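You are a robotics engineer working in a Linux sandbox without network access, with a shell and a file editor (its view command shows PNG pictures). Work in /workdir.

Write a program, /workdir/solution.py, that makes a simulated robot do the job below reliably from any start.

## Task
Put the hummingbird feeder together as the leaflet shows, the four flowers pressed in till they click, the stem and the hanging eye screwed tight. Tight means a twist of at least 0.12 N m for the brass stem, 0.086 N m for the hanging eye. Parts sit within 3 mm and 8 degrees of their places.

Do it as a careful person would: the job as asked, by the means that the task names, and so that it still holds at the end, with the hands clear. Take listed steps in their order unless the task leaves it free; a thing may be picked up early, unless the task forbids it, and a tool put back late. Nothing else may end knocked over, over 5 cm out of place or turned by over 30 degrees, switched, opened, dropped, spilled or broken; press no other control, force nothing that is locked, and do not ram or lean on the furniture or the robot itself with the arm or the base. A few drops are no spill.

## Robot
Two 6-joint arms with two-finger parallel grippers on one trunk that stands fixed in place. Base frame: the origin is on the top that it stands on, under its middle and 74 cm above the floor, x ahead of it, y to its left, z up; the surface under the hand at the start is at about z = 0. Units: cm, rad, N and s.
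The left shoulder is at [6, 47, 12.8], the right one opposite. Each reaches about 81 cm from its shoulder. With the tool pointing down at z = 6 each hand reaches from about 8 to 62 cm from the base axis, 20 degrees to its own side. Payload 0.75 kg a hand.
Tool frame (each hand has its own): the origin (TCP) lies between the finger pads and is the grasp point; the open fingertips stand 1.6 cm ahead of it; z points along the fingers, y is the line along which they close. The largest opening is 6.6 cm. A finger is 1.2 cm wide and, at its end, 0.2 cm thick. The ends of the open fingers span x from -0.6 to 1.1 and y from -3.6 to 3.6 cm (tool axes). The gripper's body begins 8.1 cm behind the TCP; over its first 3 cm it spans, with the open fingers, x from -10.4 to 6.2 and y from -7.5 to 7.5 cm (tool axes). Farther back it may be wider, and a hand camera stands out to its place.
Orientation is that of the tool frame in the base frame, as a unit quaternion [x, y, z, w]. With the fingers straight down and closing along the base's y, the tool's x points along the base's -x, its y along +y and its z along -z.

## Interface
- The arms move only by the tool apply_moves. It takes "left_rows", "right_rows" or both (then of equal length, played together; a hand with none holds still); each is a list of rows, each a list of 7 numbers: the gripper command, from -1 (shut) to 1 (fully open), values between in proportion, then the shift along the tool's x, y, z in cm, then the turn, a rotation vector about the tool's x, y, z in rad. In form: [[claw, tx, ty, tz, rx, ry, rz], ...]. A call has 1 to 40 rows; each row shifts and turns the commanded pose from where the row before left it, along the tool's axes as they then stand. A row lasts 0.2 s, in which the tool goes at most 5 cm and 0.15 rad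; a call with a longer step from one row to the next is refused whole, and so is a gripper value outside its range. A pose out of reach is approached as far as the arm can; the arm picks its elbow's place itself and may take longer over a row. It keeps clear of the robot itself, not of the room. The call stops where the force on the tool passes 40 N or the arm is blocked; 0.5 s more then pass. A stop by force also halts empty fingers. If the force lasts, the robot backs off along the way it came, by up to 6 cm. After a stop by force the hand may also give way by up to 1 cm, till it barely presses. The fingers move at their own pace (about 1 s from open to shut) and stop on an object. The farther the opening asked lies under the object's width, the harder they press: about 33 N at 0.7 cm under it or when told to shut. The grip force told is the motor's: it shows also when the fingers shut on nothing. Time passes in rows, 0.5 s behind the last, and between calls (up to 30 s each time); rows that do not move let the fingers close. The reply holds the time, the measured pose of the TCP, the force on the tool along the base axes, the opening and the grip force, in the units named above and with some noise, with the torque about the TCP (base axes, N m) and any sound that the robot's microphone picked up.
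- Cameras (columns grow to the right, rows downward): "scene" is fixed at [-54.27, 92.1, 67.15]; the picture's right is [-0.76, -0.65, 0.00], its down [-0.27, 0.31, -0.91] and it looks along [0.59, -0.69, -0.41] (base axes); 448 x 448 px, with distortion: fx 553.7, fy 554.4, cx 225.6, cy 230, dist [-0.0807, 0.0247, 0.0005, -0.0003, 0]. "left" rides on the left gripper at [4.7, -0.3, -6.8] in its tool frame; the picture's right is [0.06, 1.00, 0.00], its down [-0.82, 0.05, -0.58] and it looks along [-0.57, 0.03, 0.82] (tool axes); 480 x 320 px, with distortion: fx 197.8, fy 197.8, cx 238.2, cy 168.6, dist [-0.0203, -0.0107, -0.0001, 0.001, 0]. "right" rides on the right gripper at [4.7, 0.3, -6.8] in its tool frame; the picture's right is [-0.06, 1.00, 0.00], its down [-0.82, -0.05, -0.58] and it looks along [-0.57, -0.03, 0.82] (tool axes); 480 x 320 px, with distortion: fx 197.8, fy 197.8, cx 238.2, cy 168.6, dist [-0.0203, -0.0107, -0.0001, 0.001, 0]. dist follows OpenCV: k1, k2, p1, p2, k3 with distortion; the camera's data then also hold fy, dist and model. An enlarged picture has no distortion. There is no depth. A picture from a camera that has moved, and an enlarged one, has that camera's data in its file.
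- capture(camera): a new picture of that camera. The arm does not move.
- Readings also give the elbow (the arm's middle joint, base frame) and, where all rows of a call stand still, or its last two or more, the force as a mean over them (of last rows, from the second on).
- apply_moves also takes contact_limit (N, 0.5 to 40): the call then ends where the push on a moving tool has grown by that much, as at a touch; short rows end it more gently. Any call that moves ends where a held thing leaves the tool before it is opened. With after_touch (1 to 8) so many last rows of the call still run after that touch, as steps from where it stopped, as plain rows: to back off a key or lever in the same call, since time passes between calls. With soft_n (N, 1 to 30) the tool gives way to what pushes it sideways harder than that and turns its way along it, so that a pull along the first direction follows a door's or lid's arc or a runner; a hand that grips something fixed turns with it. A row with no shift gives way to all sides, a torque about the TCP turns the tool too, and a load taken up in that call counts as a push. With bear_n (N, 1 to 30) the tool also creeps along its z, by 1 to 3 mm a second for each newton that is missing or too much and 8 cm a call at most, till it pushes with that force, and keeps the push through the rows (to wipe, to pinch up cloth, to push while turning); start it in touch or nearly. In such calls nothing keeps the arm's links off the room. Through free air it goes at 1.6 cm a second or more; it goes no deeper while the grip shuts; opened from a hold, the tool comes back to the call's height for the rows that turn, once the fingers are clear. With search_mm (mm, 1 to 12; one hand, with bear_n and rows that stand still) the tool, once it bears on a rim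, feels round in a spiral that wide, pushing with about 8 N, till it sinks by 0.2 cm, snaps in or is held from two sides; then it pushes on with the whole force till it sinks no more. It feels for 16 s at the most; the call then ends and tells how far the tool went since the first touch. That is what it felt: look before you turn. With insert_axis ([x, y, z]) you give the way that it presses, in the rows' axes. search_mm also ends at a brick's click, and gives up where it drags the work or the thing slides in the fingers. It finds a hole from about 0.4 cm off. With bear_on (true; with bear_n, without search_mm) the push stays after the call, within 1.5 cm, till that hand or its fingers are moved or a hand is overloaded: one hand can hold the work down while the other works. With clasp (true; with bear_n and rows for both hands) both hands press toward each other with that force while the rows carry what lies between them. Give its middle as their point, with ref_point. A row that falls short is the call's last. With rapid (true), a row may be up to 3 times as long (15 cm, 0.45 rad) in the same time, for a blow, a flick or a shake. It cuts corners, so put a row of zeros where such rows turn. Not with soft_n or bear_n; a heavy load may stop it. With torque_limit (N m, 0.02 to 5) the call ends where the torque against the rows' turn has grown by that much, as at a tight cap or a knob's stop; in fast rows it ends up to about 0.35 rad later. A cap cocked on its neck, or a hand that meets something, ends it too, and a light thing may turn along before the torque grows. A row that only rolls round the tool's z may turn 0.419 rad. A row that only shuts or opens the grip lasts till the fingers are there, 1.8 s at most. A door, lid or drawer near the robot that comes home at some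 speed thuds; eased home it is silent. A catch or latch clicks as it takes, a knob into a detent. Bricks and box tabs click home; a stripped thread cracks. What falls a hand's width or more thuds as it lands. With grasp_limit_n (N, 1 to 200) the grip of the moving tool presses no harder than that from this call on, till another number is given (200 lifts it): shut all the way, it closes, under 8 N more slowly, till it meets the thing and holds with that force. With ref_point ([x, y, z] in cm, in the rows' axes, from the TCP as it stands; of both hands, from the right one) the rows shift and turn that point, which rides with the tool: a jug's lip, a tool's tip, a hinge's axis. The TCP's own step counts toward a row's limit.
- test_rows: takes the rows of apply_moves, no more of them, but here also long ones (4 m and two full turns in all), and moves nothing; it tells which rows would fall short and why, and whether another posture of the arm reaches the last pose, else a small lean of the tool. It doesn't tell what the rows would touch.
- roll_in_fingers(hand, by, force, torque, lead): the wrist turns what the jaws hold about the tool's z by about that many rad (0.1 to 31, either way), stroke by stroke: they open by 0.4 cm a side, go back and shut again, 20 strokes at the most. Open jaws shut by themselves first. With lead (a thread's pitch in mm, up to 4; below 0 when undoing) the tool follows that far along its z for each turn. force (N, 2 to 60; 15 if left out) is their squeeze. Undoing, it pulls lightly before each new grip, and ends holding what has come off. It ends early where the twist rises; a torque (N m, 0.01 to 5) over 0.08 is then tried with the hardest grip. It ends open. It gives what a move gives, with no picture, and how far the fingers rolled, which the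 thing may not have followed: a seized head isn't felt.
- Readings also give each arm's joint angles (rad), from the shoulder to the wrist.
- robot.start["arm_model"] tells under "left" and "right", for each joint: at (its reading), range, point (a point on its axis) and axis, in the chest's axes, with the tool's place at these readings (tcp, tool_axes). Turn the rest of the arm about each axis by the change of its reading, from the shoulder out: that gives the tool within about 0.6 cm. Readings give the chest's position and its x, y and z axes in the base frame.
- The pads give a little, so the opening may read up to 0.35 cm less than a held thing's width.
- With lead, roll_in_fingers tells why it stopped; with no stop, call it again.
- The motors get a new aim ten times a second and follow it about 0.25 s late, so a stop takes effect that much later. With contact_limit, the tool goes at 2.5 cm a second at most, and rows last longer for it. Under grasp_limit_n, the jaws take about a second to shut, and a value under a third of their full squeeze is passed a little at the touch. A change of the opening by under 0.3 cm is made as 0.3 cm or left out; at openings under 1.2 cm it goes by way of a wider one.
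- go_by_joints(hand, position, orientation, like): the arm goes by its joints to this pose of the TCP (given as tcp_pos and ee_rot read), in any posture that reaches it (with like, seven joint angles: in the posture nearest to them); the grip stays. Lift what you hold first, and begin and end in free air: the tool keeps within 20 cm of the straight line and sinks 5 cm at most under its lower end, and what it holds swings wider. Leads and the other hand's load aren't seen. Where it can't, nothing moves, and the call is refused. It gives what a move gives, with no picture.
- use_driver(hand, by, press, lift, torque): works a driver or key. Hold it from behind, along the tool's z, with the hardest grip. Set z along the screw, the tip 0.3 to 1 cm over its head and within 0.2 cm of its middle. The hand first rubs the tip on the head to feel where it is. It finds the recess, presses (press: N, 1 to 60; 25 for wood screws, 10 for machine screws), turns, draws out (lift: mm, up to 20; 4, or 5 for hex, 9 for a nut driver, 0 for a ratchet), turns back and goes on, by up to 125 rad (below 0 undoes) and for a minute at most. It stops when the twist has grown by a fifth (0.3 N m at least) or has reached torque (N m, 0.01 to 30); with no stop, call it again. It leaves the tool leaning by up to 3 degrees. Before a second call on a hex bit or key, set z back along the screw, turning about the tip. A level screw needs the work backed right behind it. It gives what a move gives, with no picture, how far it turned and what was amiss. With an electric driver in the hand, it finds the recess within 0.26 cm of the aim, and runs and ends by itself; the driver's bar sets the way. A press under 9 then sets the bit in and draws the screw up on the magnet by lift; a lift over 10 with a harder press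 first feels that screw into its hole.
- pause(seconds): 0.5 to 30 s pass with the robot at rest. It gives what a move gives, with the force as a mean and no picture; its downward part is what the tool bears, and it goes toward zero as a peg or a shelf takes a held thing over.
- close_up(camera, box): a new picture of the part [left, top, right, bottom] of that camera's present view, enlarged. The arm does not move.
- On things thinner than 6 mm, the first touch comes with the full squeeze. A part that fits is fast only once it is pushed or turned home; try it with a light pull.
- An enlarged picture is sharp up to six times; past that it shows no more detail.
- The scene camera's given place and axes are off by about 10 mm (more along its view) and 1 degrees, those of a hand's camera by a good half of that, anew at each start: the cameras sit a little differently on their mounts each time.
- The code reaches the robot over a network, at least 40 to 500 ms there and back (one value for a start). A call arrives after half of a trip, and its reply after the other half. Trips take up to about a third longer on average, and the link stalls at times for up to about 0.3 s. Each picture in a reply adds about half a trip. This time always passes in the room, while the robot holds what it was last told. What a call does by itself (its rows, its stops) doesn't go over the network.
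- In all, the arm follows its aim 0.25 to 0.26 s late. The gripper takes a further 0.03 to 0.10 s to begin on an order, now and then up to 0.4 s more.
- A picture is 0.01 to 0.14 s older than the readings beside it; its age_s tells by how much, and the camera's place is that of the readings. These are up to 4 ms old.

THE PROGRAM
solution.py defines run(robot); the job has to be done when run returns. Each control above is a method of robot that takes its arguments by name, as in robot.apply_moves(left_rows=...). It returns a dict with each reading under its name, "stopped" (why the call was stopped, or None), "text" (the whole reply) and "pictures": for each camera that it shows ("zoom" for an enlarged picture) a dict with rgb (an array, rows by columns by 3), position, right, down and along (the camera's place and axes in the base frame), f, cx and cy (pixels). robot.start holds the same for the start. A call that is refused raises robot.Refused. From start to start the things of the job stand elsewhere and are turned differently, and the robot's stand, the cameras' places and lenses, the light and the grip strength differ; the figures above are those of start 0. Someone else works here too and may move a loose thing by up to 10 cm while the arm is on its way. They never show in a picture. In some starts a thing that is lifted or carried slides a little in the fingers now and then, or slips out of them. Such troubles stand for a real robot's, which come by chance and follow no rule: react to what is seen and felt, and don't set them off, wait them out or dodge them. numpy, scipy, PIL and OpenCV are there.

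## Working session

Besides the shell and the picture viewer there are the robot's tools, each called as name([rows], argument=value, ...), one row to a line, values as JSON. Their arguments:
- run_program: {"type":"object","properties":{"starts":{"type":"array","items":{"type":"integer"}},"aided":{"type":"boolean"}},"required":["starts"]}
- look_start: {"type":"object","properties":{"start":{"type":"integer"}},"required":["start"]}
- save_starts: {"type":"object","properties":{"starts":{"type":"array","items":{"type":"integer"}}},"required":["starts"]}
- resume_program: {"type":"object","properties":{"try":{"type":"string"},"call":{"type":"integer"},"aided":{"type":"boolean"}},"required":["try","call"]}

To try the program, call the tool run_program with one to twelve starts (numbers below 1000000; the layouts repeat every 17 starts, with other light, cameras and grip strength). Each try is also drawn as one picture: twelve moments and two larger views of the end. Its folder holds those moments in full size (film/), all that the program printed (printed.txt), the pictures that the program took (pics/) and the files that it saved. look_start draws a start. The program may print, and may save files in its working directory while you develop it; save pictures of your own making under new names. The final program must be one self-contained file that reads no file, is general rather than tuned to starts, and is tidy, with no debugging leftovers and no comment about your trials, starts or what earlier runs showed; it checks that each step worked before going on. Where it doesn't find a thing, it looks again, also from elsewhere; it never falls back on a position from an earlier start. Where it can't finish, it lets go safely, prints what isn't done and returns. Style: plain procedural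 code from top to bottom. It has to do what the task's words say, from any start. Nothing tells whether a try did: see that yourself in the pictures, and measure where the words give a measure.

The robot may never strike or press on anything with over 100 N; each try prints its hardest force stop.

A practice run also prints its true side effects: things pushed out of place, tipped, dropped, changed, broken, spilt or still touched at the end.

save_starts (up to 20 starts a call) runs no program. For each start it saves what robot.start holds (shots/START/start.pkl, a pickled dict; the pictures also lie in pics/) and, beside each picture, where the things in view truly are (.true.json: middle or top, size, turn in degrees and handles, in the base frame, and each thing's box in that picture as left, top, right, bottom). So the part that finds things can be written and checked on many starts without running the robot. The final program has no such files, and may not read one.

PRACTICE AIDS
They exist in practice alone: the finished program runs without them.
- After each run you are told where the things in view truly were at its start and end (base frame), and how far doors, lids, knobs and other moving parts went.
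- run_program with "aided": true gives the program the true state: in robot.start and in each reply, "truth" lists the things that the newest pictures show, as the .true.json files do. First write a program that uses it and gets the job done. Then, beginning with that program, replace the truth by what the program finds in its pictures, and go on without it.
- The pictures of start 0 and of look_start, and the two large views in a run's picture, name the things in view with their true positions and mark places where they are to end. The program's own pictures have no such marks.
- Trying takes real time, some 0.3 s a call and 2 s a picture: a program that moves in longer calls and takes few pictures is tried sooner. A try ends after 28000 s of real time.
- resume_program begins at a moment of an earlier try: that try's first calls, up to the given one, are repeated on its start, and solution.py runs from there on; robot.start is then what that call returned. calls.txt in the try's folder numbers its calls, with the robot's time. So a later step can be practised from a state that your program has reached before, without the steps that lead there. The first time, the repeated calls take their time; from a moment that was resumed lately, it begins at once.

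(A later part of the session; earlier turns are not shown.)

```bash
cd /workdir && cat src/c_pictures.py src/d_shapes.py src/e_fitting.py
```

```text
# ---------------------------------------------------------------- pictures

def make_view(hand, picture):
    """A picture without distortion, with its colour maps and the arm's posture."""
    rgb = picture["rgb"]
    lens = np.array([[picture["f"], 0, picture["cx"]], [0, picture.get("fy", picture["f"]), picture["cy"]], [0, 0, 1]])
    if "dist" in picture:
        maps = cv2.initUndistortRectifyMap(lens, np.array(picture["dist"], float), None, lens, rgb.shape[1::-1], cv2.CV_32F)
        rgb = cv2.remap(rgb, *maps, cv2.INTER_CUBIC, borderMode=cv2.BORDER_REPLICATE)
    axes = np.column_stack([picture["right"], picture["down"], picture["along"]])
    return {"hand": hand, "q": joints(hand), "lens": lens, "opening": opening(hand), "zoom": max(1.0, lens[0, 0] / 210),
            "rgb": cv2.GaussianBlur(rgb.astype(np.float32), (0, 0), 0.6), "tcp": read_pose(hand)[0],
            "read": (np.array(picture["position"], float), Rotation.from_matrix(axes).as_matrix())}


def capture(hand):
    return make_view(hand, listen(state["robot"].capture(camera=hand))["pictures"][hand])


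def look(hand, points):
    """An enlargement of where these points show, unless they fill the picture anyway, and the whole picture."""
    view = capture(hand)
    pixels, size = project(view, points), np.array(view["rgb"].shape[1::-1])
    half = size * max((np.ptp(pixels, axis=0) / size).max() * 0.6, 0.13)
    if half[0] > 0.36 * size[0]:
        return [view]
    middle = np.clip((pixels.min(axis=0) + pixels.max(axis=0)) / 2, half, size - half)
    box = [int(edge) for edge in (*(middle - half), *(middle + half))]
    return [make_view(hand, state["robot"].close_up(camera=hand, box=box)["pictures"]["zoom"]), view]


def hiding(view, clouds):
    """The view with what lies behind these clouds of points left out."""
    mask = np.zeros(view["rgb"].shape[:2], np.uint8)
    for cloud in clouds:
        pixels = project(view, cloud)
        if (pixels > -999).all():
            cv2.fillConvexPoly(mask, cv2.convexHull(pixels.round().astype(np.int32)), 1)
    return dict(view, covered=cv2.dilate(mask, np.ones((7, 7))) > 0)


def true_cameras(hand, q, pos, rot, errors):
    """Camera poses as read (one or many), corrected by joint offsets and the mount's error."""
    read_pos, read_rot, _ = forward(hand, q)
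    true_pos, true_rot, _ = forward(hand, q + errors[:6])
    back = np.swapaxes(read_rot, -1, -2)
    offset = back @ (pos - read_pos)[..., None] + errors[6:9, None]
    return true_pos + (true_rot @ offset)[..., 0], true_rot @ turn(errors[9:]) @ back @ rot


def camera(view):
    if "camera" not in view:
        view["camera"] = true_cameras(view["hand"], view["q"], *view["read"], state["errors"][view["hand"]])
    return view["camera"]


def tool_at(view):
    return corrected(view["hand"], view["q"], view["tcp"])


def project(view, points, pose=None):
    """Pixels of base-frame points; far outside the picture for points behind the camera."""
    pos, rot = pose or camera(view)
    image = (points - pos) @ rot @ view["lens"].T
    return np.where(image[..., 2:] > 1, image[..., :2] / np.maximum(image[..., 2:], 1), -9999.0)


def at_height(view, pixels, z):
    """Where the rays through these pixels meet a level plane."""
    pos, rot = camera(view)
    rays = np.concatenate([pixels, np.ones_like(pixels[..., :1])], axis=-1) @ np.linalg.inv(view["lens"]).T @ rot.T
    return pos + rays * (z - pos[2]) / np.minimum(rays[..., 2:], -0.05)


def sample(image, pixels, outside=np.nan):
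    return map_coordinates(image, np.moveaxis(pixels, -1, 0)[::-1], order=1, cval=outside, output=np.float32)


def tints(rgb):
    """Log ratios red/green and green/blue, and log brightness."""
    red, green, blue = np.moveaxis(np.log(rgb + 8), -1, 0)
    return red - green, green - blue, np.maximum(red, green)


def learn_wood(hand, views):
    """Note how this camera renders the table top; all colours are judged against it."""
    warm, gold, light = np.concatenate([np.reshape(tints(v["rgb"]), (3, -1))[:, ::7] for v in views], axis=1)
    wood = (warm > 0.08) & (warm < 0.45) & (gold > 0.2) & (gold < 0.8) & (light > 4.4)
    state["wood"][hand] = np.median([warm[wood], gold[wood], light[wood]], axis=1)


def surfaces(warm, gold, light):
    """Maps that are above zero where tints, taken against the wood's, show each kind of surface."""
    return {"yellow": np.minimum(gold - 0.3, warm + 0.4),
            "brass": np.minimum(gold - 0.15, warm + 0.4),
            "green": np.minimum(-0.42 - warm, gold + 0.45),
            "red": np.minimum(warm - 0.7 * gold - 0.24, light + 1.5),
            "pale": np.min([-0.15 - gold, light + 0.9, 0.15 - warm], axis=0),
            "wood": np.min([0.25 - gold, gold + 0.15, 0.22 - warm, warm + 0.3, light + 1.0], axis=0)}


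def against_wood(view):
    return np.array(tints(view["rgb"])) - state["wood"][view["hand"]][:, None, None]


def colours(view):
    if "colours" not in view:
        view["colours"] = surfaces(*against_wood(view))
    return view["colours"]


def finger_mask(view):
    """True where the fingers, at their present opening, cover the picture."""
    if "fingers" not in view:
        pos, rot = tool_at(view)
        mask = np.zeros(view["rgb"].shape[:2], np.uint8)
        for finger in finger_points(view["opening"]):
            points = pos + finger[finger[:, 2] > -6.5] @ rot.T
            cam_pos, cam_rot = camera(view)
            pixels = project(view, points[(points - cam_pos) @ cam_rot[:, 2] > 1.2])
            cv2.fillConvexPoly(mask, cv2.convexHull(pixels.round().astype(np.int32)), 1)
        grow = 2 * int(view["lens"][0, 0] / 100) + 1
        view["fingers"] = cv2.dilate(mask, np.ones((grow, grow))) > 0
    return view["fingers"]


def in_sight(view, points, pixels):
    """Which points lie in the picture and are hidden neither by the fingers nor by what they hold."""
    pos, rot = tool_at(view)
    local = (points - pos) @ rot
    mask = finger_mask(view)
    inside = np.all((pixels > 3) & (pixels < np.subtract(mask.shape[::-1], 4)), axis=1)
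    x, y = np.where(inside, pixels.T, 0).astype(int)
    between = (abs(local[:, 1]) < view["opening"] / 2 - 0.05) & (local[:, 2] < 1.5)
    return inside & (between | ~mask[y, x]) & ~view.get("covered", np.zeros_like(mask))[y, x]


def finger_points(width):
    """Points on the outline of each finger, in the tool frame."""
    points = []
    for z in (1.55, 0.6, -0.5, -1.7, -3.0, -4.2, -6.0, -7.5):
        half, thick = min(0.5 + 0.42 * (1.55 - z), 2.85), min(0.22 + 0.38 * (1.55 - z), 2.3)
        points += [(0.3 + x, width / 2 + y, z) for x in (-half, 0, half) for y in (0, thick)]
    return np.array(points), np.array(points) * [1, -1, 1]


def blobs(view, score, z):
    """Whole patches where score is above zero: middle pixel, area at height z, fill, share of wood round them."""
    fine = cv2.resize(score, None, fx=3, fy=3, interpolation=cv2.INTER_LINEAR) > 0
    hidden, wood = finger_mask(view).astype(np.float32), colours(view)["wood"]
    pos, rot = camera(view)
    found = []
    for outline in cv2.findContours(fine.astype(np.uint8), cv2.RETR_EXTERNAL, cv2.CHAIN_APPROX_SIMPLE)[0]:
        hull = cv2.convexHull(outline)
        moments = cv2.moments(hull)
        if moments["m00"] < 90:
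            continue
        middle = (np.array([moments["m10"], moments["m01"]]) / moments["m00"] + 0.5) / 3 - 0.5
        rim = (hull[:, 0] + 0.5) / 3 - 0.5
        ray = at_height(view, middle, z) - pos
        if sample(hidden, rim + 2 * unit(rim - middle), 1).max() > 0 or ray[2] > -0.45 * np.linalg.norm(ray):
            continue
        depth = ray @ rot[:, 2]
        found.append({"pixel": middle, "fill": cv2.contourArea(outline) / moments["m00"],
                      "area": moments["m00"] / 9 * (depth / view["lens"][0, 0]) ** 2 * depth / np.linalg.norm(ray),
                      "on wood": np.mean(sample(wood, rim + 4 * unit(rim - middle), 0) > 0)})
    return found


# ---------------------------------------------------------------- shapes

# Cross sections (radius, height) of the parts, which are round but for the details in part_edges.
SECTIONS = {
    "dish": [[(0, 0.25), (0.9, 0.25), (0.9, 4.4), (0.7, 4.7), (0.3, 4.7), (0.3, 5.9), (0, 5.9)]],
    "cover": [[(0.98, 0.9), (2, 0.9), (2, 0), (7.6, 0), (7.6, 0.9), (7.4, 1.1), (1.72, 1.1), (1.72, 2.7), (0.98, 2.7)],
              [(9.15, 0), (9.55, 0), (9.55, 0.5), (9.15, 0.5)]],
    "flower": [[(0, 0), (0.32, 0), (0.45, 0.88), (0.83, 0.95), (1.17, 1.45), (1.27, 2.15), (1.15, 2.15),
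                (0.6, 1.52), (0.5, 2.0), (0.19, 2.1), (0.19, 1.2), (0, 1.2)]],
    "stem": [[(0.3, 0), (1.35, 0), (1.35, 1.4), (0.7, 1.4), (0.7, 8.5), (0.3, 8.5), (0.3, 11.4), (0, 11.4), (0, 1), (0.3, 1)]],
    "moat": [[(0.35, 0), (2.5, 0), (2.7, 2), (2.4, 2), (2.3, 0.3), (0.8, 0.3), (0.8, 2), (0.35, 2)]],
    "eye": [[(0.3, 0), (0.95, 0), (0.95, 1.6), (0, 1.6), (0, 0.9), (0.3, 0.9)]]}
DISH_WALL = [(6.4, 0.25), (6.7, 0), (7.0, 2.7), (6.8, 2.7)]  # clear, so it hides nothing
PETALS = (1.45, 0.174, 2.2)  # mean radius, its swing and the height of the flower's rim
RING = (1.17, 0.23, 2.9)  # the eye's ring: radius, the wire's radius and the height of its middle
PORT_RADIUS, PORTS = 0.5, 4.7 * about(2, np.arange(4) * np.pi / 2)[:, :, 0] + 1.1 * UP
LENGTH = {"dish": 5.9, "cover": 2.7, "flower": 2.2, "stem": 11.4, "moat": 2.0, "eye": 4.3}
RADIUS = {"dish": 7.0, "cover": 9.6, "flower": 1.5, "stem": 1.35, "moat": 2.7, "eye": 1.4}
COLOUR = {"dish": "pale", "cover": "red", "flower": "yellow", "stem": "brass", "moat": "green", "eye": "brass"}
SYMMETRY = {"cover": 4, "flower": 5, "eye": 2}
CELL = 0.05


def circle(radius, height, count=None):
    angle = np.linspace(0, 2 * np.pi, count or int(14 + 22 * np.sqrt(radius)), endpoint=False)
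    return np.column_stack([radius * np.cos(angle), radius * np.sin(angle), np.full_like(angle, height)])


def crease(points):
    """Edge rows (point, direction, radius, slope, side) of a sharp closed edge."""
    along = unit(np.roll(points, -1, axis=0) - np.roll(points, 1, axis=0))
    return np.column_stack([points, along, np.tile([0, 0, 1], (len(points), 1))])


def flanks(points, along, radius, slope):
    """Edge rows of both outlines of a round surface whose axis runs through these points."""
    rows = np.column_stack([points, np.broadcast_to(along, points.shape), radius + 0 * points[:, 0], slope + 0 * points[:, 0]])
    return np.vstack([np.column_stack([rows, np.full(len(rows), side)]) for side in (-1, 1)])


def petals():
    points = circle(1, 0, 60)
    return points * (PETALS[0] + PETALS[1] * np.cos(5 * np.arctan2(points[:, 1:2], points[:, :1]))) + PETALS[2] * UP


def ring():
    return circle(RING[0], 0, 40)[:, [0, 2, 1]] + RING[2] * UP


def cover_marks():
    """Edge rows of what shows how the cover is turned: its spokes and its ports."""
    ways = heading(np.pi / 4 + np.arange(4) * np.pi / 2)
    spokes = [flanks(np.outer(np.arange(7.8, 9, 0.1), way) + 0.25 * UP, way, 0.27, 0) for way in ways]
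    return np.vstack(spokes + [crease(circle(PORT_RADIUS, 0) + port) for port in PORTS])


def part_edges(kind):
    rows = []
    for section in map(np.array, SECTIONS[kind] + [DISH_WALL] * (kind == "dish")):
        sides = np.roll(section, -1, axis=0) - section
        bends = np.sum(unit(sides) * unit(np.roll(sides, 1, axis=0)), axis=1)
        for (radius, z), (out, up), bend in zip(section, sides, bends):
            if radius > 0 and bend < 0.75 and not (kind == "flower" and z > 2.1):
                rows.append(crease(circle(radius, z)))
            if radius > 0 and up > 0.25:
                share = np.linspace(0, 1, int(3 + 5 * up ** 0.7))[1:-1]
                rows.append(flanks(np.outer(z + up * share, UP), UP, radius + out * share, -out / up))
    if kind == "cover":
        rows.append(cover_marks())
    if kind == "flower":
        rows.append(crease(petals()))
    if kind == "eye":
        rows.append(flanks(ring(), crease(ring())[:, 3:6], RING[1], 0))
    return np.vstack(rows)


@cache
def skin(kind):
    """Points all over a part's surface."""
    step, points = max(LENGTH[kind], 2 * RADIUS[kind]) / 40, []
    for section in map(np.array, SECTIONS[kind] + [DISH_WALL + [(0, 0)]] * (kind == "dish")):
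        for start, end in zip(section, np.roll(section, -1, axis=0)):
            for radius, z in np.linspace(start, end, int(np.linalg.norm(end - start) / step) + 1, endpoint=False):
                points.append(circle(radius, z, int(6.3 * radius / step) + 1))
    if kind == "flower":
        points += [petals() * [share, share, 1] for share in (0.9, 0.95, 1)]
    if kind == "eye":
        points += [ring() + RING[1] * way for way in np.vstack([np.eye(3), -np.eye(3)])]
    return np.vstack(points)


@cache
def shape(*stack):
    """Edges and cross-section map of parts (kind, height) that share an axis."""
    edges, solid = [], np.zeros((int(20 / CELL), int(10 / CELL)), np.uint8)
    for kind, z in stack:
        rows = part_edges(kind) + z * np.eye(9)[2]
        edges.append(rows[rows[:, 2] > 3] if kind == "dish" and len(stack) > 1 else rows)
        for section in SECTIONS[kind]:
            cv2.fillPoly(solid, [np.round(np.add(section, [0, z + 0.5]) / CELL).astype(np.int32)], 1)
    return {"stack": stack, "edges": np.vstack(edges), "solid": cv2.erode(solid, np.ones((3, 3))) > 0,
            "middle": UP * (stack[0][1] + LENGTH[stack[0][0]] / 2)}


def single(kind):
    return shape((kind, 0))


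# ---------------------------------------------------------------- fitting shapes to pictures

HALO = 0.8


def outline(model, pose, view, anywhere=False):
    """The edge points of a shape that the camera sees: points, normals of their sight planes, pixels,
    normals in the picture, pixels per cm along these, and which rows of the shape they are."""
    cam_pos, cam_rot = camera(view)
    lens = (cam_pos - pose[0]) @ pose[1]
    points, axis, (radius, slope, side) = model["edges"][:, :3], model["edges"][:, 3:6], model["edges"].T[6:, :, None]
    along = np.sum((points - lens) * axis, axis=1, keepdims=True)
    across = points - lens - along * axis
    cos = -(slope * along + radius) / np.linalg.norm(across, axis=1, keepdims=True)
    out = cos * unit(across) + side * np.sqrt(np.maximum(1 - cos ** 2, 1e-6)) * np.cross(axis, unit(across))
    points, normals = points + radius * out, unit(out + slope * axis) @ pose[1].T
    sight = points + np.geomspace(0.1, np.linalg.norm(np.ptp(points, axis=0)), 30)[:, None, None] * unit(lens - points)
    cells = np.stack([np.hypot(sight[..., 0], sight[..., 1]), sight[..., 2] + 0.5], axis=-1) / CELL
    cells = np.clip(cells + 0.5, 0, np.subtract(model["solid"].shape[::-1], 1)).astype(int)
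    hidden = model["solid"][cells[..., 1], cells[..., 0]]
    if model["stack"][0][0] == "eye":
        hidden |= np.hypot(np.hypot(sight[..., 0], sight[..., 2] - RING[2]) - RING[0], sight[..., 1]) < 0.93 * RING[1]
    points = points @ pose[1].T + pose[0]
    pixels = project(view, points)
    rows = np.flatnonzero(~hidden.any(axis=0) & (abs(cos[:, 0]) < 0.97)
                          & (pixels[:, 0] > -999 if anywhere else in_sight(view, points, pixels)))
    flat = normals[rows] @ cam_rot[:, :2]
    scale = view["lens"][0, 0] / np.linalg.norm(flat, axis=1) / ((points[rows] - cam_pos) @ cam_rot[:, 2])
    return points[rows], normals[rows], pixels[rows], unit(flat), scale, rows


def middle_of(model, pose):
    return pose[0] + pose[1] @ model["middle"]


def nearest_edges(view, pixels, normals, reach):
    """Offsets along the normals to the best edge within about reach pixels, and how clear each is (0 to 1)."""
    step = max(0.5, reach / 10, 0.3 * view["zoom"])
    offsets = step * np.arange(-int(2 * reach / step) - 3, int(2 * reach / step) + 4)
    strips = (pixels[:, None] + offsets[:, None] * normals[:, None])
    beside = 0.7 * view["zoom"] * normals[:, None, ::-1] * [1, -1]
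    colour = sum(cv2.remap(view["rgb"], np.float32(strips + k * beside), None, cv2.INTER_LINEAR,
                           borderMode=cv2.BORDER_REPLICATE) for k in (-1, 0, 1)) / 3
    change = np.linalg.norm(colour[:, 2:] - colour[:, :-2], axis=2) * view["zoom"] / step
    change /= np.sqrt(np.linalg.norm(colour[:, 1:-1], axis=2) + 40)
    before, here, after = change[:, :-2], change[:, 1:-1], change[:, 2:]
    peaks = offsets[2:-2] + step * (after - before) / np.maximum(4 * here - 2 * before - 2 * after, 1e-6)
    clear = np.where((here > before) & (here >= after), here ** 2 / (here ** 2 + 1), 0)
    best = np.arange(len(pixels)), np.argmax(clear * np.exp(-0.5 * (peaks / reach) ** 2), axis=1)
    return np.where(clear[best] > 0, peaks[best], 0), clear[best]


def fit(model, pose, views, shift, twist, axes=np.eye(3)):
    """The pose that lays a shape's edges on those of the pictures, and the share of its edges that are found.
    shift and twist say how far off the given pose may be, along and about the axes."""
    expected, middle = pose, middle_of(model, pose)
    stiffness = block_diag(*(axes / np.square(give) @ axes.T for give in (shift, twist)))
    for reach in np.geomspace(3.0, 0.7, 9):
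        centre = middle_of(model, pose)
        matrix = stiffness.copy()
        pull = -stiffness @ np.concatenate([centre - middle, turn_between(expected[1], pose[1])])
        found = []
        for view in views:
            points, normals, pixels, flat, scale, _ = outline(model, pose, view)
            if len(points) > 5:
                noise = view["zoom"] ** 0.7
                off, clear = nearest_edges(view, pixels, flat, reach * noise)
                weight = clear / (1 + (off / (0.7 * reach * noise)) ** 2) ** 2
                slopes = np.column_stack([normals, np.cross(points - centre, normals)]) * scale[:, None]
                matrix += slopes.T * weight @ slopes / (1.5 * noise) ** 2
                pull += slopes.T * weight @ off / (1.5 * noise) ** 2
                found += list(clear * np.exp(-0.5 * (off / noise) ** 2))
        change = np.linalg.solve(matrix, pull)
        rot = turn(change[3:]) @ pose[1]
        pose = centre + change[:3] - rot @ model["middle"], rot
    return pose, sum(found) / (len(found) + 10)


def clues(view, colour, step):
    """A coarse map, in cells of step pixels, of the edges' direction (doubled), the colour's match and what is in sight."""
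    match = colours(view)[colour]
    small = [cv2.resize(np.float32(image), None, fx=1 / step, fy=1 / step, interpolation=cv2.INTER_AREA)
             for image in (view["rgb"], match, finger_mask(view) & (match < 0.1) | view.get("covered", False))]
    level = np.sqrt(np.linalg.norm(small[0], axis=2, keepdims=True) + 40)
    slope = (cv2.Sobel(small[0], -1, 1, 0) + 1j * cv2.Sobel(small[0], -1, 0, 1)) / level / 4
    doubled = (slope ** 2).sum(axis=2) / ((abs(slope) ** 2).sum(axis=2) + 2)
    field = np.dstack([doubled.real, doubled.imag, np.tanh(small[1] / 0.1), np.ones_like(small[1])]) * (small[2] < 0.3)[..., None]
    return np.pad(cv2.GaussianBlur(np.float32(field), (0, 0), 0.6), ((1, 1), (1, 1), (0, 0)))


def silhouette(view, points, step):
    """The cells, of step pixels, that a cloud of points covers, and those just round it."""
    cells = np.clip((project(view, points) + 0.5) // step, -60, max(view["rgb"].shape) // step + 60).astype(int)
    corner, mask = cells.min(axis=0) - 4, np.zeros(np.ptp(cells, axis=0) + 9, np.uint8)
    mask[tuple((cells - corner).T)] = 1
    mask = cv2.morphologyEx(mask, cv2.MORPH_CLOSE, np.ones((3, 3)))
    return np.argwhere(mask) + corner, np.argwhere(cv2.dilate(mask, np.ones((5, 5))) > mask) + corner


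def search(model, poses, view, within, level=UP):
    """Slide each pose, by up to within cm across the level, to where it suits the picture best.
    Returns (score, pose), the best first."""
    kind, height = model["stack"][0]
    cam_pos, cam_rot = camera(view)
    per_cm = view["lens"][0, 0] / max((middle_of(model, poses[0]) - cam_pos) @ cam_rot[:, 2], 3)
    step = max(1.0, per_cm * max(0.07 * np.sqrt(RADIUS[kind]), within / 20))
    field = clues(view, COLOUR[kind], step)
    span = int(within * per_cm / step)
    offsets = np.argwhere(np.hypot(*np.ogrid[-span:span + 1, -span:span + 1]) <= span) - span

    def under(cells):
        x, y = np.moveaxis(np.clip(cells + offsets[:, None] + 1, 0, np.subtract(field.shape[1::-1], 1)), -1, 0)
        return field[y, x]

    found = []
    for pose in poses:
        pixels, flat = outline(model, pose, view, anywhere=True)[2:4]
        some = slice(None, None, len(pixels) // 200 + 1)
        doubled, edges = (flat[some] @ [1, 1j]) ** 2, under(((pixels[some] + 0.5) // step).astype(int))
        score = (edges[..., 0] @ doubled.real + edges[..., 1] @ doubled.imag) / (edges[..., 3].sum(axis=1) + 0.15 * len(doubled) + 1)
        area, halo = (under(cells[::len(cells) // 150 + 1]) for cells in silhouette(view, placed(skin(kind) + height * UP, pose), step))
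        for cells, worth in ((area, 0.4 * area[..., 2]), (halo, -HALO * np.maximum(halo[..., 2], 0))):
            score += worth.sum(axis=1) / (cells[..., 3].sum(axis=1) + 0.15 * cells.shape[1])
        middle = middle_of(model, pose)
        ray = cam_rot @ np.linalg.solve(view["lens"], np.append(project(view, middle) + step * offsets[score.argmax()], 1))
        found.append((score.max(), shifted(pose, cam_pos + ray * ((middle - cam_pos) @ level) / (ray @ level) - middle)))
    return sorted(found, key=lambda each: -each[0])


def locate(model, poses, views, within, shift, twist, axes=np.eye(3)):
    """The best fit near any of these poses, and the share of its edges that are found."""
    found = search(model, poses, views[0], within, axes[:, 2])
    if within > 1:
        found = search(model, [pose for _, pose in found[:6]], views[0], within / 3, axes[:, 2])
    fits = [fit(model, pose, views, shift, twist, axes) for _, pose in found[:3]]
    return max(fits, key=lambda each: each[1])


def spun(pose, kind, step=None):
    """A pose with all the turns about the part's axis that look different."""
    step = step or 0.25 / RADIUS[kind]
    count = int(np.pi / SYMMETRY[kind] / step) if kind in SYMMETRY else 0
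    return [(pose[0], pose[1] @ about(2, step * k)) for k in range(-count, count + 1)]
```

```bash
cd /workdir && cat src/f_calibration.py src/g_finding.py src/h_room.py
```

```text
# ---------------------------------------------------------------- calibration

# Spread of the six joint offsets, the camera's shift and the camera's turn on its mount.
ERROR_SPREAD = np.array([0.03, 0.012, 0.012, 0.06, 0.025, 0.06] + [0.7] * 3 + [0.011] * 3)
FINGERTIP = np.array([0.79, 3.3, 1.5])
# Landmark kinds: height, how well it is known, and the pixel noise of a sighting.
LANDMARKS = {"cover": (1.35, 0.03, 0.3), "dish": (2.95, 0.1, 0.5), "moat": (1.0, 0.05, 0.4),
             "flower": (1.6, 0.7, 0.6), "socket": (1.6, 0.03, 0.4)}
# Survey poses of the left hand: x, y, z, yaw, lean toward x, lean toward y; mirrored for the right.
SURVEY = [(32, 7, 29, -0.2, -0.3, -0.3), (32, 4, 28, 2.6, 0.3, -0.3), (35, 21, 28, 2.7, 0.3, 0.0),
          (18, 16, 29, 2.5, 0.3, -0.2), (17, 11, 29, 3.0, 0.3, 0.3), (25, 7, 28, 3.0, 0.3, 0.2),
          (27, 7, 27, 0.5, 0.3, 0.1), (11, 7, 26, 0.6, -0.3, -0.3), (15, 16, 30, 0.8, -0.2, -0.3),
          (25, 27, 28, 1.0, -0.3, -0.2), (32, 31, 24, 0.3, -0.2, -0.2)]


def find_fingertips(views):
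    """Pixels of the open fingers' outer corners: the fingers are what stays dark in every picture."""
    light = np.sort([v["rgb"][..., 0] for v in views], axis=0)[-2]
    finger, table = np.percentile(light[110:220], [10, 75])
    dark = cv2.resize(light, None, fx=4, fy=4, interpolation=cv2.INTER_LINEAR) < (finger + table) / 2
    pixels = (np.argwhere(dark)[:, ::-1] + 0.5) / 4 - 0.5
    pixels = pixels[(pixels[:, 1] > 90) & (pixels[:, 1] < 210)]
    tips = []
    for side in (-1, 1):
        own = pixels[side * (pixels[:, 0] - light.shape[1] / 2) > 0]
        ahead = own @ [-0.7 * side, -1]
        tips.append(own[ahead > ahead.max() - 0.3].mean(axis=0))
    return np.array(tips)


def on_wood(view, spot, radius):
    """The share of bare wood on a ring round a spot of the table, as far as it is in sight."""
    points = circle(radius, 0, 40) + spot * [1, 1, 0]
    pixels = project(view, points)
    pixels = pixels[in_sight(view, points, pixels)]
    return np.sum(sample(colours(view)["wood"], pixels) > 0) / (len(pixels) + 4)


def find_big_part(view, kind):
    """Pixel of the middle of the cover, the dish or the moat, if this picture shows it well."""
    model, mask = single(kind), (colours(view)[COLOUR[kind]] > 0) & ~finger_mask(view)
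    _, _, stats, middles = cv2.connectedComponentsWithStats(cv2.morphologyEx(np.uint8(mask), cv2.MORPH_OPEN, np.ones((3, 3))))
    fits = []
    for area, middle in zip(stats[1:, 4], middles[1:]):
        spot = at_height(view, middle, 1.0) - UP
        size = area * (np.linalg.norm(spot - camera(view)[0]) / view["lens"][0, 0]) ** 2 / (np.pi * RADIUS[kind] ** 2)
        if 0.15 < size < 1.6 and on_wood(view, spot, RADIUS[kind] + 2) > 0.5:
            pose, found = locate(model, spun((spot, np.eye(3)), kind, 0.15), [view], 0.5 * RADIUS[kind], 1.5, [0.05, 0.05, 0.1])
            fits.append((found * len(outline(model, pose, view)[0]) / len(outline(model, pose, view, True)[0]), pose))
    found, pose = max(fits, key=lambda each: each[0], default=(0, None))
    return [(kind, project(view, middle_of(model, pose)))] if found > 0.35 else []


def find_landmarks(view):
    """(kind, pixel) of the things in a picture that mark fixed points."""
    light = np.log(view["rgb"][..., 0] + 8)
    shade = cv2.medianBlur((light * 40).astype(np.uint8), 21) / np.float32(40) - light
    found = [("flower", b["pixel"]) for b in blobs(view, colours(view)["yellow"] - 0.08, 1.6)
             if 4.0 < b["area"] < 9.0 and b["fill"] > 0.85 and b["on wood"] > 0.6]
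    found += [("socket", b["pixel"]) for b in blobs(view, shade - 0.3, 1.6)
              if 0.4 < b["area"] < 1.6 and b["fill"] > 0.92 and b["on wood"] > 0.8]
    return found + [each for kind in ("cover", "dish", "moat") for each in find_big_part(view, kind)]


def group_sightings(views, gates):
    """Group the landmarks of all pictures by where they fall on the table."""
    groups = []
    for kind, gate in gates.items():
        seen = [(i, pixel) for i, view in enumerate(views) for k, pixel in view["landmarks"] if k == kind]
        spots = np.reshape([at_height(views[i], pixel, LANDMARKS[kind][0]) for i, pixel in seen], (-1, 3))
        left = np.ones(len(seen), bool)
        while left.any():
            near = (np.linalg.norm(spots[:, None] - spots, axis=2) < gate) & left & left[:, None]
            members = np.flatnonzero(near[near.sum(axis=1).argmax()])
            left[members] = False
            if len({seen[m][0] for m in members}) > 2:
                groups.append({"kind": kind, "point": np.median(spots[members], axis=0),
                               "seen": [seen[m] for m in members]})
    return groups


def adjust(views, groups):
    """Fit both arms' errors and the landmarks' places to the sightings and the fingertips."""
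    q, lens = (np.array([v[key] for v in views]) for key in ("q", "lens"))
    pos, rot = (np.array([v["read"][k] for v in views]) for k in (0, 1))
    own = {hand: np.array([v["hand"] == hand for v in views]) for hand in HANDS}
    which = np.array([i for g in groups for i, _ in g["seen"]], int)
    what = np.array([n for n, g in enumerate(groups) for _ in g["seen"]], int)
    pixels = np.reshape([pixel for g in groups for _, pixel in g["seen"]], (-1, 2))
    height, slack, noise = np.reshape([LANDMARKS[g["kind"]] for g in groups], (-1, 3)).T

    def misfit(x):
        cam_pos, cam_rot, points, parts = pos.copy(), rot.copy(), x[24:].reshape(-1, 3), []
        for hand, errors in zip(HANDS, x[:24].reshape(2, 12) * ERROR_SPREAD):
            mine = own[hand]
            cam_pos[mine], cam_rot[mine] = true_cameras(hand, q[mine], pos[mine], rot[mine], errors)
            tcp, tool, _ = forward(hand, q[mine] + errors[:6])
            tips = tcp[:, None] + FINGERTIP * [[1, -1, 1], [1, 1, 1]] @ np.swapaxes(tool, 1, 2)
            image = (tips - cam_pos[mine, None]) @ cam_rot[mine] @ np.swapaxes(lens[mine], 1, 2)
            parts.append((np.mean(image[..., :2] / image[..., 2:], axis=0) - state["tips"][hand]).ravel() / 0.4)
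        image = ((points[what] - cam_pos[which])[:, None] @ cam_rot[which] @ np.swapaxes(lens[which], 1, 2))[:, 0]
        off = (image[:, :2] / image[:, 2:] - pixels) / noise[what, None]
        off /= (1 + (off ** 2).sum(axis=1, keepdims=True) / 4) ** 0.3
        return np.concatenate([off.ravel(), *parts, x[:24], (points[:, 2] - height) / slack])

    start = np.concatenate([state["errors"][hand] / ERROR_SPREAD for hand in HANDS] + [g["point"] for g in groups])
    x = least_squares(misfit, start, method="lm", max_nfev=40 * len(start)).x
    state["errors"] = dict(zip(HANDS, x[:24].reshape(2, 12) * ERROR_SPREAD))
    for group, point in zip(groups, x[24:].reshape(-1, 3)):
        group["point"] = point
    for view in views:
        view.pop("fingers", None)
        view.pop("camera", None)


def survey_pose(hand, x, y, z, yaw, lean_x, lean_y):
    side = SIDE[hand]
    return np.array([x, side * y, z], float), pointing_down(side * yaw, (lean_x, side * lean_y))


def calibrate(views):
    """Find both arms' joint offsets and camera mounts from the survey's pictures."""
    for hand in HANDS:
        own = [v for v in views if v["hand"] == hand]
        learn_wood(hand, own)
        state["tips"][hand] = find_fingertips(own)
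    adjust(views, [])
    for view in views:
        view["landmarks"] = find_landmarks(view)
    single_parts = dict.fromkeys(("cover", "dish", "moat"), 8.0)
    for gates in (single_parts, single_parts | {"flower": 2.2}, dict.fromkeys(LANDMARKS, 1.6), dict.fromkeys(LANDMARKS, 1.2)):
        groups = group_sightings(views, gates)
        adjust(views, groups)
    return groups


# ---------------------------------------------------------------- finding things

PLAN_CELL = 0.25
PLAN = np.stack(np.meshgrid(np.arange(-20, 66, PLAN_CELL), np.arange(-62, 62, PLAN_CELL), indexing="ij"), axis=-1)
BLOCK = np.array([5.0, 10.5, 1.6])  # half width, half length, height
SOCKETS = np.array([[-2.6, y] for y in (-7.5, -2.5, 2.5, 7.5)])
# How far each part's axis may be tipped when it lies at rest.
PROPPED = 1.5
REST_TILTS = {"dish": [0], "cover": [0], "flower": [0, np.pi, 0.92, PROPPED], "stem": [0, 1.66], "moat": [0, np.pi, 1.47],
              "eye": [0, 1.81, PROPPED]}
LIKELY, CERTAIN = 0.8, 1.2  # scores of recognise
NEEDED = {"cover": 1, "dish": 1, "moat": 1, "stem": 1, "flower": 4, "eye": 1}


def plan_cells(points):
    cells = np.round((points[..., :2] - PLAN[0, 0]) / PLAN_CELL).astype(int)
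    return tuple(np.moveaxis(np.clip(cells, 0, np.subtract(PLAN.shape[:2], 1)), -1, 0))


def blurred(image, width):
    return cv2.GaussianBlur(np.float32(image), (0, 0), width / PLAN_CELL)


def plan_view(views, floors=0.0):
    """The tints of the table from straight above, as the median of the views; those of wood where none sees it."""
    points = np.dstack([PLAN, np.full(PLAN.shape[:2], 1.2) + floors]).reshape(-1, 3)
    layers = []
    for view in views:
        pixels = project(view, points)
        seen = in_sight(view, points, pixels) & (unit(points - camera(view)[0])[:, 2] < -0.45)
        layer = cv2.remap(np.float32(np.dstack(against_wood(view))), np.float32(pixels.reshape(PLAN.shape)), None, cv2.INTER_LINEAR)
        layers.append(np.where(seen.reshape(*PLAN.shape[:2], 1), layer, np.inf))
    count = np.isfinite(layers).sum(axis=0)
    middle = np.take_along_axis(np.sort(layers, axis=0), np.array([np.maximum(count - 1, 0) // 2, count // 2]), axis=0)
    return np.moveaxis(np.where(count > 0, middle.mean(axis=0), 0), -1, 0), count[..., 0]


def shade(plan):
    """How much darker than their surroundings the spots of the plan are."""
    return cv2.medianBlur(np.uint8(np.clip(plan[2] * 50 + 180, 0, 255)), 25) / 50 - 3.6 - plan[2]


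def filled_hull(mask):
    """The convex hull of a mask's largest patch."""
    borders = cv2.findContours(np.uint8(mask), cv2.RETR_EXTERNAL, cv2.CHAIN_APPROX_SIMPLE)[0]
    hull = np.zeros(mask.shape, np.uint8)
    if borders:
        cv2.fillConvexPoly(hull, cv2.convexHull(max(borders, key=cv2.contourArea)), 1)
    return hull > 0


def grown(mask, by):
    return distance_transform_edt(~mask, sampling=PLAN_CELL) <= by


def find_table(plan, count):
    """The open table top, and the heights of what stands fixed there: walls, the robot's feet and the leaflet."""
    maps = surfaces(*plan)
    bases = np.min([np.linalg.norm(PLAN - spot[:2], axis=2) for spot in state["shoulder"].values()], axis=0)
    pole = np.linalg.norm(np.maximum(abs(PLAN + [10, 0]) - [10, 0], 0), axis=2)
    feet = np.select([abs(PLAN[..., 1]) > 57, pole < 2.5, pole < 5, bases < 7, bases < 10.5], [90, 60, 11, 18, 2.5])
    top = filled_hull(~grown((maps["wood"] < 0) | (count == 0), 0.5))
    rim = grown(~top | (PLAN[..., 0] > PLAN[-2, 0, 0]), 1.5)
    paper = grown(~grown((maps["pale"] < 0) | (plan[2] < -0.6), 0.3), 0.8) & top & (PLAN[..., 0] > 20)
    patches = cv2.connectedComponents(np.uint8(paper))[1]
    leaflet = filled_hull(np.isin(patches, patches[paper & rim]))
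    depth = np.cumsum(grown(leaflet, 0.5), axis=0) * PLAN_CELL
    return ~grown(~top | (feet > 0) | (depth > 0), 0.5), np.maximum(np.minimum(2.1 * depth, 28), feet)


def find_block(plan):
    """The pose of the drying block, by its row of sockets and its outline."""
    dark = np.minimum(blurred(shade(plan), 0.25) - blurred(abs(shade(plan)), 1.2), 0.3) * state["table"]
    edges = np.minimum(np.hypot(*np.gradient(blurred(plan[2], 0.2))), 0.1)
    rim = np.vstack([np.linspace(-BLOCK[:2], BLOCK[:2] * way, 20) for way in ([1, -1], [-1, 1])])
    spots, best = PLAN[dark > 0.05], (-np.inf, None)
    for rot in about(2, np.arange(0, 2 * np.pi, 0.02)):
        middles = spots - rot[:2, :2] @ SOCKETS[1]
        score = dark[plan_cells(middles[:, None] + SOCKETS @ rot[:2, :2].T)].sum(axis=1)
        score += 5 * edges[plan_cells(middles[:, None] + np.vstack([rim, -rim]) @ rot[:2, :2].T)].mean(axis=1)
        if score.max() > best[0]:
            best = score.max(), (np.append(middles[score.argmax()], 0), rot)
    return best[1]


def on_block(points, margin=0.0):
    pos, rot = state["block"]
    return np.all(abs((points[..., :2] - pos[:2]) @ rot[:2, :2]) < BLOCK[:2] + margin, axis=-1)


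def likely_spots(plan, kind):
    """Where on the table the plan has this kind of part's colour, the best first."""
    maps = surfaces(*plan)
    match = np.clip(maps[COLOUR[kind]] / 0.1 + 0.5, 0, 1)
    if COLOUR[kind] == "brass":
        match = np.maximum(match, np.clip(shade(plan) / 0.4 - 0.4, 0, 1)) * (np.maximum(maps["green"], maps["red"]) < 0)
    match = blurred(match * state["table"], 0.55 * RADIUS[kind])
    size = 2 * int(RADIUS[kind] / PLAN_CELL) + 1
    peaks = (match == cv2.dilate(match, np.ones((size, size)))) & (match > 0.2)
    return [np.append(spot, 0) for spot in PLAN[peaks][np.argsort(-match[peaks])]]


def resting(kind, spot, rot, floor):
    """The pose of a part turned by rot that lies on a floor with its middle over spot."""
    middle = rot @ UP * LENGTH[kind] / 2
    return np.append(spot[:2] - middle[:2], floor - (skin(kind) @ rot[2]).min()), rot


def floor_map(spots=PLAN, margin=0.0):
    """The height of what a part on each spot lies on: the table, the block or the cover's plate."""
    floors = BLOCK[2] * on_block(spots, margin)
    for part in state["parts"]:
        if part["kind"] == "cover" and "held" not in part:
            distance = np.linalg.norm(spots[..., :2] - part["pose"][0][:2], axis=-1)
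            floors = np.where((distance > 1.5) & (distance < 8 + margin), part["pose"][0][2] + PORTS[0, 2], floors)
    return floors


def floors_at(spot):
    """The heights of what a part near this spot may lie on."""
    return sorted({float(floor_map(spot, margin)) for margin in (-1.5, 1.0)})


def recognise(kind, spot, views, within):
    """Score and pose of the way of lying near a spot that explains the pictures best."""
    found = []
    for floor in floors_at(spot):
        for tilt in REST_TILTS[kind]:
            level = abs(np.sin(tilt)) < 0.1
            rots = about(2, np.arange(0, 0.1 if level else 2 * np.pi, 0.2)) @ about(0, tilt)
            poses = [resting(kind, spot, rot, floor) for rot in rots]
            if level or kind == "flower" or tilt == PROPPED:
                step = 0.2 if level else 0.42 if kind == "flower" else 0.8
                poses = [each for pose in poses for each in spun(pose, kind, step)]
            give = (0.25, [0.03, 0.03, 0.2]) if level else (0.6, 0.2)
            pose, share = locate(single(kind), poses, views, within, [1, 1, give[0]], give[1])
            match = np.mean([search(single(kind), [pose], view, 0)[0][0] for view in views])
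            found.append((share + match - min(3 * (tipped(pose) - tilt) ** 2, 0.15), pose))
            if found[-1][0] > CERTAIN and level:
                return found[-1]
    return max(found, key=lambda each: each[0])


def best_views(views, spot, radius, count):
    """The views that show a spot whole and from nearest by."""
    points = circle(radius, 1.5, 12) + spot
    worth = [in_sight(view, points, project(view, points)).mean() ** 4 / np.linalg.norm(spot - camera(view)[0]) for view in views]
    return [views[i] for i in np.argsort(worth)[::-1][:count]]


def centre(part):
    return middle_of(single(part["kind"]), part["pose"])


def part_points(part):
    return placed(skin(part["kind"]), compose(tool_pose(part["hand"]), part["held"]) if "held" in part else part["pose"])


def surroundings(part, margin):
    return np.vstack([part_points(part)[::5] + way for way in circle(margin, 0, 6)])


def grounded(kind, pose):
    """A pose as it was seen, set down on what the part lies on."""
    lowest = placed(skin(kind), pose)[:, 2].min()
    return shifted(pose, UP * min((floor - lowest for floor in floors_at(middle_of(single(kind), pose))), key=abs))


def unclaimed(spot, parts):
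    """Whether none of these parts stands on a spot."""
    return all(np.linalg.norm((centre(part) - spot)[:2]) > min(RADIUS[part["kind"]], 3) + 0.6 for part in parts)


def spot_parts(kind, views, plan, others):
    """The parts of a kind that the views show, apart from the others, the surest first."""
    found = []
    for spot in [spot for spot in likely_spots(plan, kind) if unclaimed(spot, others)][:7]:
        score, pose = recognise(kind, spot, best_views(views, spot, RADIUS[kind] + 1, 4), 1.5 + 0.1 * RADIUS[kind])
        found.append({"kind": kind, "pose": grounded(kind, pose), "score": score})
        if sum(part["score"] > 1.0 for part in found) >= NEEDED[kind]:
            break
    found.sort(key=lambda part: -part["score"])
    return [part for i, part in enumerate(found) if part["score"] > LIKELY - 0.2 and unclaimed(centre(part), found[:i])]


def take_stock(views):
    """Note the table, the block and all parts."""
    plan, count = plan_view(views)
    state["table"], state["fixtures"] = find_table(plan, count)
    state["block"], state["parts"] = find_block(plan), []
    for kind, needed in NEEDED.items():
        state["parts"] += spot_parts(kind, views, plan, state["parts"])[:needed]


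# ---------------------------------------------------------------- room to move

GAP_STEPS = np.array([0, 0.25, 0.5, 0.75, 1.0, 1.5, 2.0, 3.0, 4.0])
PEGS = np.array([[2.8, -4, 2.6], [2.8, 4, 2.6]])
# The gripper's rail, body, bracket and camera: opposite corners in the tool frame.
HAND_BOXES = [((-2.2, -7.5, -10), (2.2, 7.5, -7.6)), ((-4.2, -2.8, -22), (2.2, 2.8, -8)),
              ((-11.3, -2.5, -13.5), (-4, 2.5, -9)), ((2, -1, -9.4), (6.3, 1, -7.3))]
ELBOW_ROOM = 50.5  # how far to the side an elbow may go


def arm_points(hand, q, width, load=None):
    """Points of the hand, its load and the forearm's underside at joint readings q, and the gap each needs."""
    boxes = [np.stack(np.meshgrid(*[np.linspace(a, b, int((b - a) / 1.8) + 2) for a, b in zip(*box)]), axis=-1) for box in HAND_BOXES]
    points = np.vstack([*finger_points(width), *[box.reshape(-1, 3) for box in boxes]])
    if load:
        points = np.vstack([points, placed(skin(load["kind"])[::11], load["held"])])
    pos, rot, elbow = forward(hand, np.nan_to_num(q) + state["errors"][hand][:6])
    wrist = pos - WRIST_TO_TCP * rot[..., 2]
    forearm = np.linspace(wrist, elbow, 15, axis=-2) - 3 * UP
    need = np.concatenate([np.interp(points[:, 2], [-7, 1.55], [1.3, 0.3]), np.full(15, 2.5)])
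    return np.concatenate([points @ np.swapaxes(rot, -1, -2) + pos[..., None, :], forearm], axis=-2), need


def height_map(skip=None):
    """How high the fixtures, the block's pegs and all parts but one stand on the table."""
    heights = state["fixtures"].copy()
    clouds = [part_points(part) for part in state["parts"] if part is not skip and "held" not in part]
    points = np.vstack(clouds + [placed(circle(0.3, 0) + peg, state["block"]) for peg in PEGS])
    np.maximum.at(heights, plan_cells(points), points[:, 2])
    return np.float32(np.where(heights > 0, heights, -10))


def obstacles(hand=None, skip=None):
    """For each spot of the table the greatest height within each of GAP_STEPS, and, for a hand, the other arm."""
    heights, sizes = height_map(skip), 2 * np.round(GAP_STEPS[1:] / PLAN_CELL).astype(int) + 1
    relief = np.dstack([cv2.dilate(heights, cv2.getStructuringElement(cv2.MORPH_ELLIPSE, (size, size))) for size in sizes])
    other = OTHER.get(hand)
    return relief, other and KDTree(arm_points(other, joints(other), opening(other), load_of(other))[0])


def gaps(around, points):
    """How far these points are from the obstacles around and from the block."""
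    relief, other_arm = around
    gap = np.hypot(np.maximum(points[..., 2:] - relief[plan_cells(points)], 0), GAP_STEPS[:-1]).min(axis=-1)
    gap = np.minimum(gap, np.linalg.norm(np.maximum(abs(placed(points, inverse(state["block"]))) - BLOCK, 0), axis=-1))
    if other_arm:
        gap = np.minimum(gap, other_arm.query(points, distance_upper_bound=4.5)[0] - 0.5)
    return np.maximum(gap, 1e-3)


def strain(hand, q):
    """How near postures come to the joints' ends and to full stretch; infinite where they cannot be had."""
    q = np.nan_to_num(q)
    room = np.maximum(np.minimum(q - JOINT_LOW, JOINT_HIGH - q), 1e-3)
    cost = ((0.12 / room) ** 2).sum(axis=-1) + (0.4 / np.maximum(q[..., 2] - UPPER_ARM_BEND, 1e-3)) ** 2
    return np.where((cost < 12) & (abs(forward(hand, q)[2][..., 1]) < ELBOW_ROOM), cost, np.inf)


def effort(hand, pos, rot, width, around):
    """The cost of each of these tool poses, by strain and by lack of room; infinite where there is none.
    After a setback the costs are stirred, so that what has failed is not tried in just the same way again."""
    q = joints_for(hand, pos, rot)
    cost = strain(hand, q) + min(state["setbacks"], 2) * np.random.default_rng(state["setbacks"]).random(len(q))
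    able = np.isfinite(cost)
    if able.any():
        points, need = arm_points(hand, q[able], width)
        tight = need / gaps(around, points)
        free = (tight.max(axis=1) < 1.4) & (points[..., 2] > 0.6 * need).all(axis=1)
        cost[able] += np.where(free, 2 * tight.max(axis=1) ** 2 + 0.03 * (tight ** 4).sum(axis=1), np.inf)
    return cost


def cheapest(hand, pos, rot, width, extra=0.0, skip=None):
    cost = effort(hand, pos, rot, width, obstacles(hand, skip)) + extra
    if not np.isfinite(cost.min()):
        raise Trouble("the %s hand finds no room" % hand)
    return pos[cost.argmin()], rot[cost.argmin()]


def lifted(hand, pose, by):
    """A pose that much higher, leaning in or out as far as the arm needs to get there with ease."""
    pos, leans = pose[0] + max(by, 0) * UP, np.arange(-10, 11) * 0.08 * (by > 0)
    rots = turn(np.outer(leans, heading(joints_for(hand, *pose)[0] + np.pi / 2))) @ pose[1]
    return pos, rots[np.argmin(strain(hand, joints_for(hand, pos, rots)) + 10 * abs(leans) + (leans != 0))]


def load_of(hand):
    return next((part for part in state["parts"] if "held" in part and part["hand"] == hand), None)


def travel(hand, goal):
    """Go up, across and down to a pose; with a load, no higher than it takes to clear everything."""
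    start, around, ways = tool_pose(hand), obstacles(hand), []
    for detour in (False, True):
        for height in range(3, 34, 3):
            ends = [lifted(hand, pose, height - pose[0][2]) for pose in (start, goal)]
            stops = [joints_for(hand, *pose) for pose in ends]
            if detour:
                stops.insert(1, joints_for(hand, *survey_pose(hand, 28, 20, height, -0.8, 0, 0)))
            if np.isnan(stops).any():
                continue
            route = np.vstack([sweep(hand, a, b) for a, b in zip(stops, stops[1:])])
            points, need = arm_points(hand, route, opening(hand), load_of(hand))
            room = min((np.minimum(gaps(around, points), points[..., 2]) - need).min(), 1.5)
            if abs(forward(hand, route)[2][:, 1]).max() < ELBOW_ROOM + 1:
                ways.append((room - 0.01 * abs(height - (0 if load_of(hand) else 14)) - 0.3 * detour, ends, route))
    room, ends, route = max(ways, key=lambda way: way[0], default=(-9, None, None))
    if room < -1:
        raise Trouble("the %s arm finds no way" % hand)
    if ends[0][0][2] > start[0][2] + 0.5:
        go(hand, ends[0])
    follow(hand, route)
    if ends[1][0][2] > goal[0][2] + 0.5:
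        go(hand, goal)


def park_pose(hand):
    return survey_pose(hand, 33, 38, 25, 0, 0, 0)


def park(hand):
    if np.linalg.norm(tool_pose(hand)[0] - park_pose(hand)[0]) > 5:
        travel(hand, park_pose(hand))


def land(hand, goal, point, clear, limit=11, step=0.6, below=0.0):
    """From clear cm above, bring a point of the tool down on its goal; False if it meets something first."""
    go(hand, raised(hand, goal, clear))
    settle(hand, goal, point)
    return sink(hand, point, placed(point, goal)[2] - below, limit, step)


def ease(hand):
    """Take the push off what the hand rests on."""
    for _ in range(3):
        if push(hand) > 6:
            bear(hand, 2)


def press(hand, force):
    """Build up a downward push of about this many N on what the hand rests on."""
    for _ in range(9):
        if push(hand) < force - 1.5:
            bear(hand, force)
```

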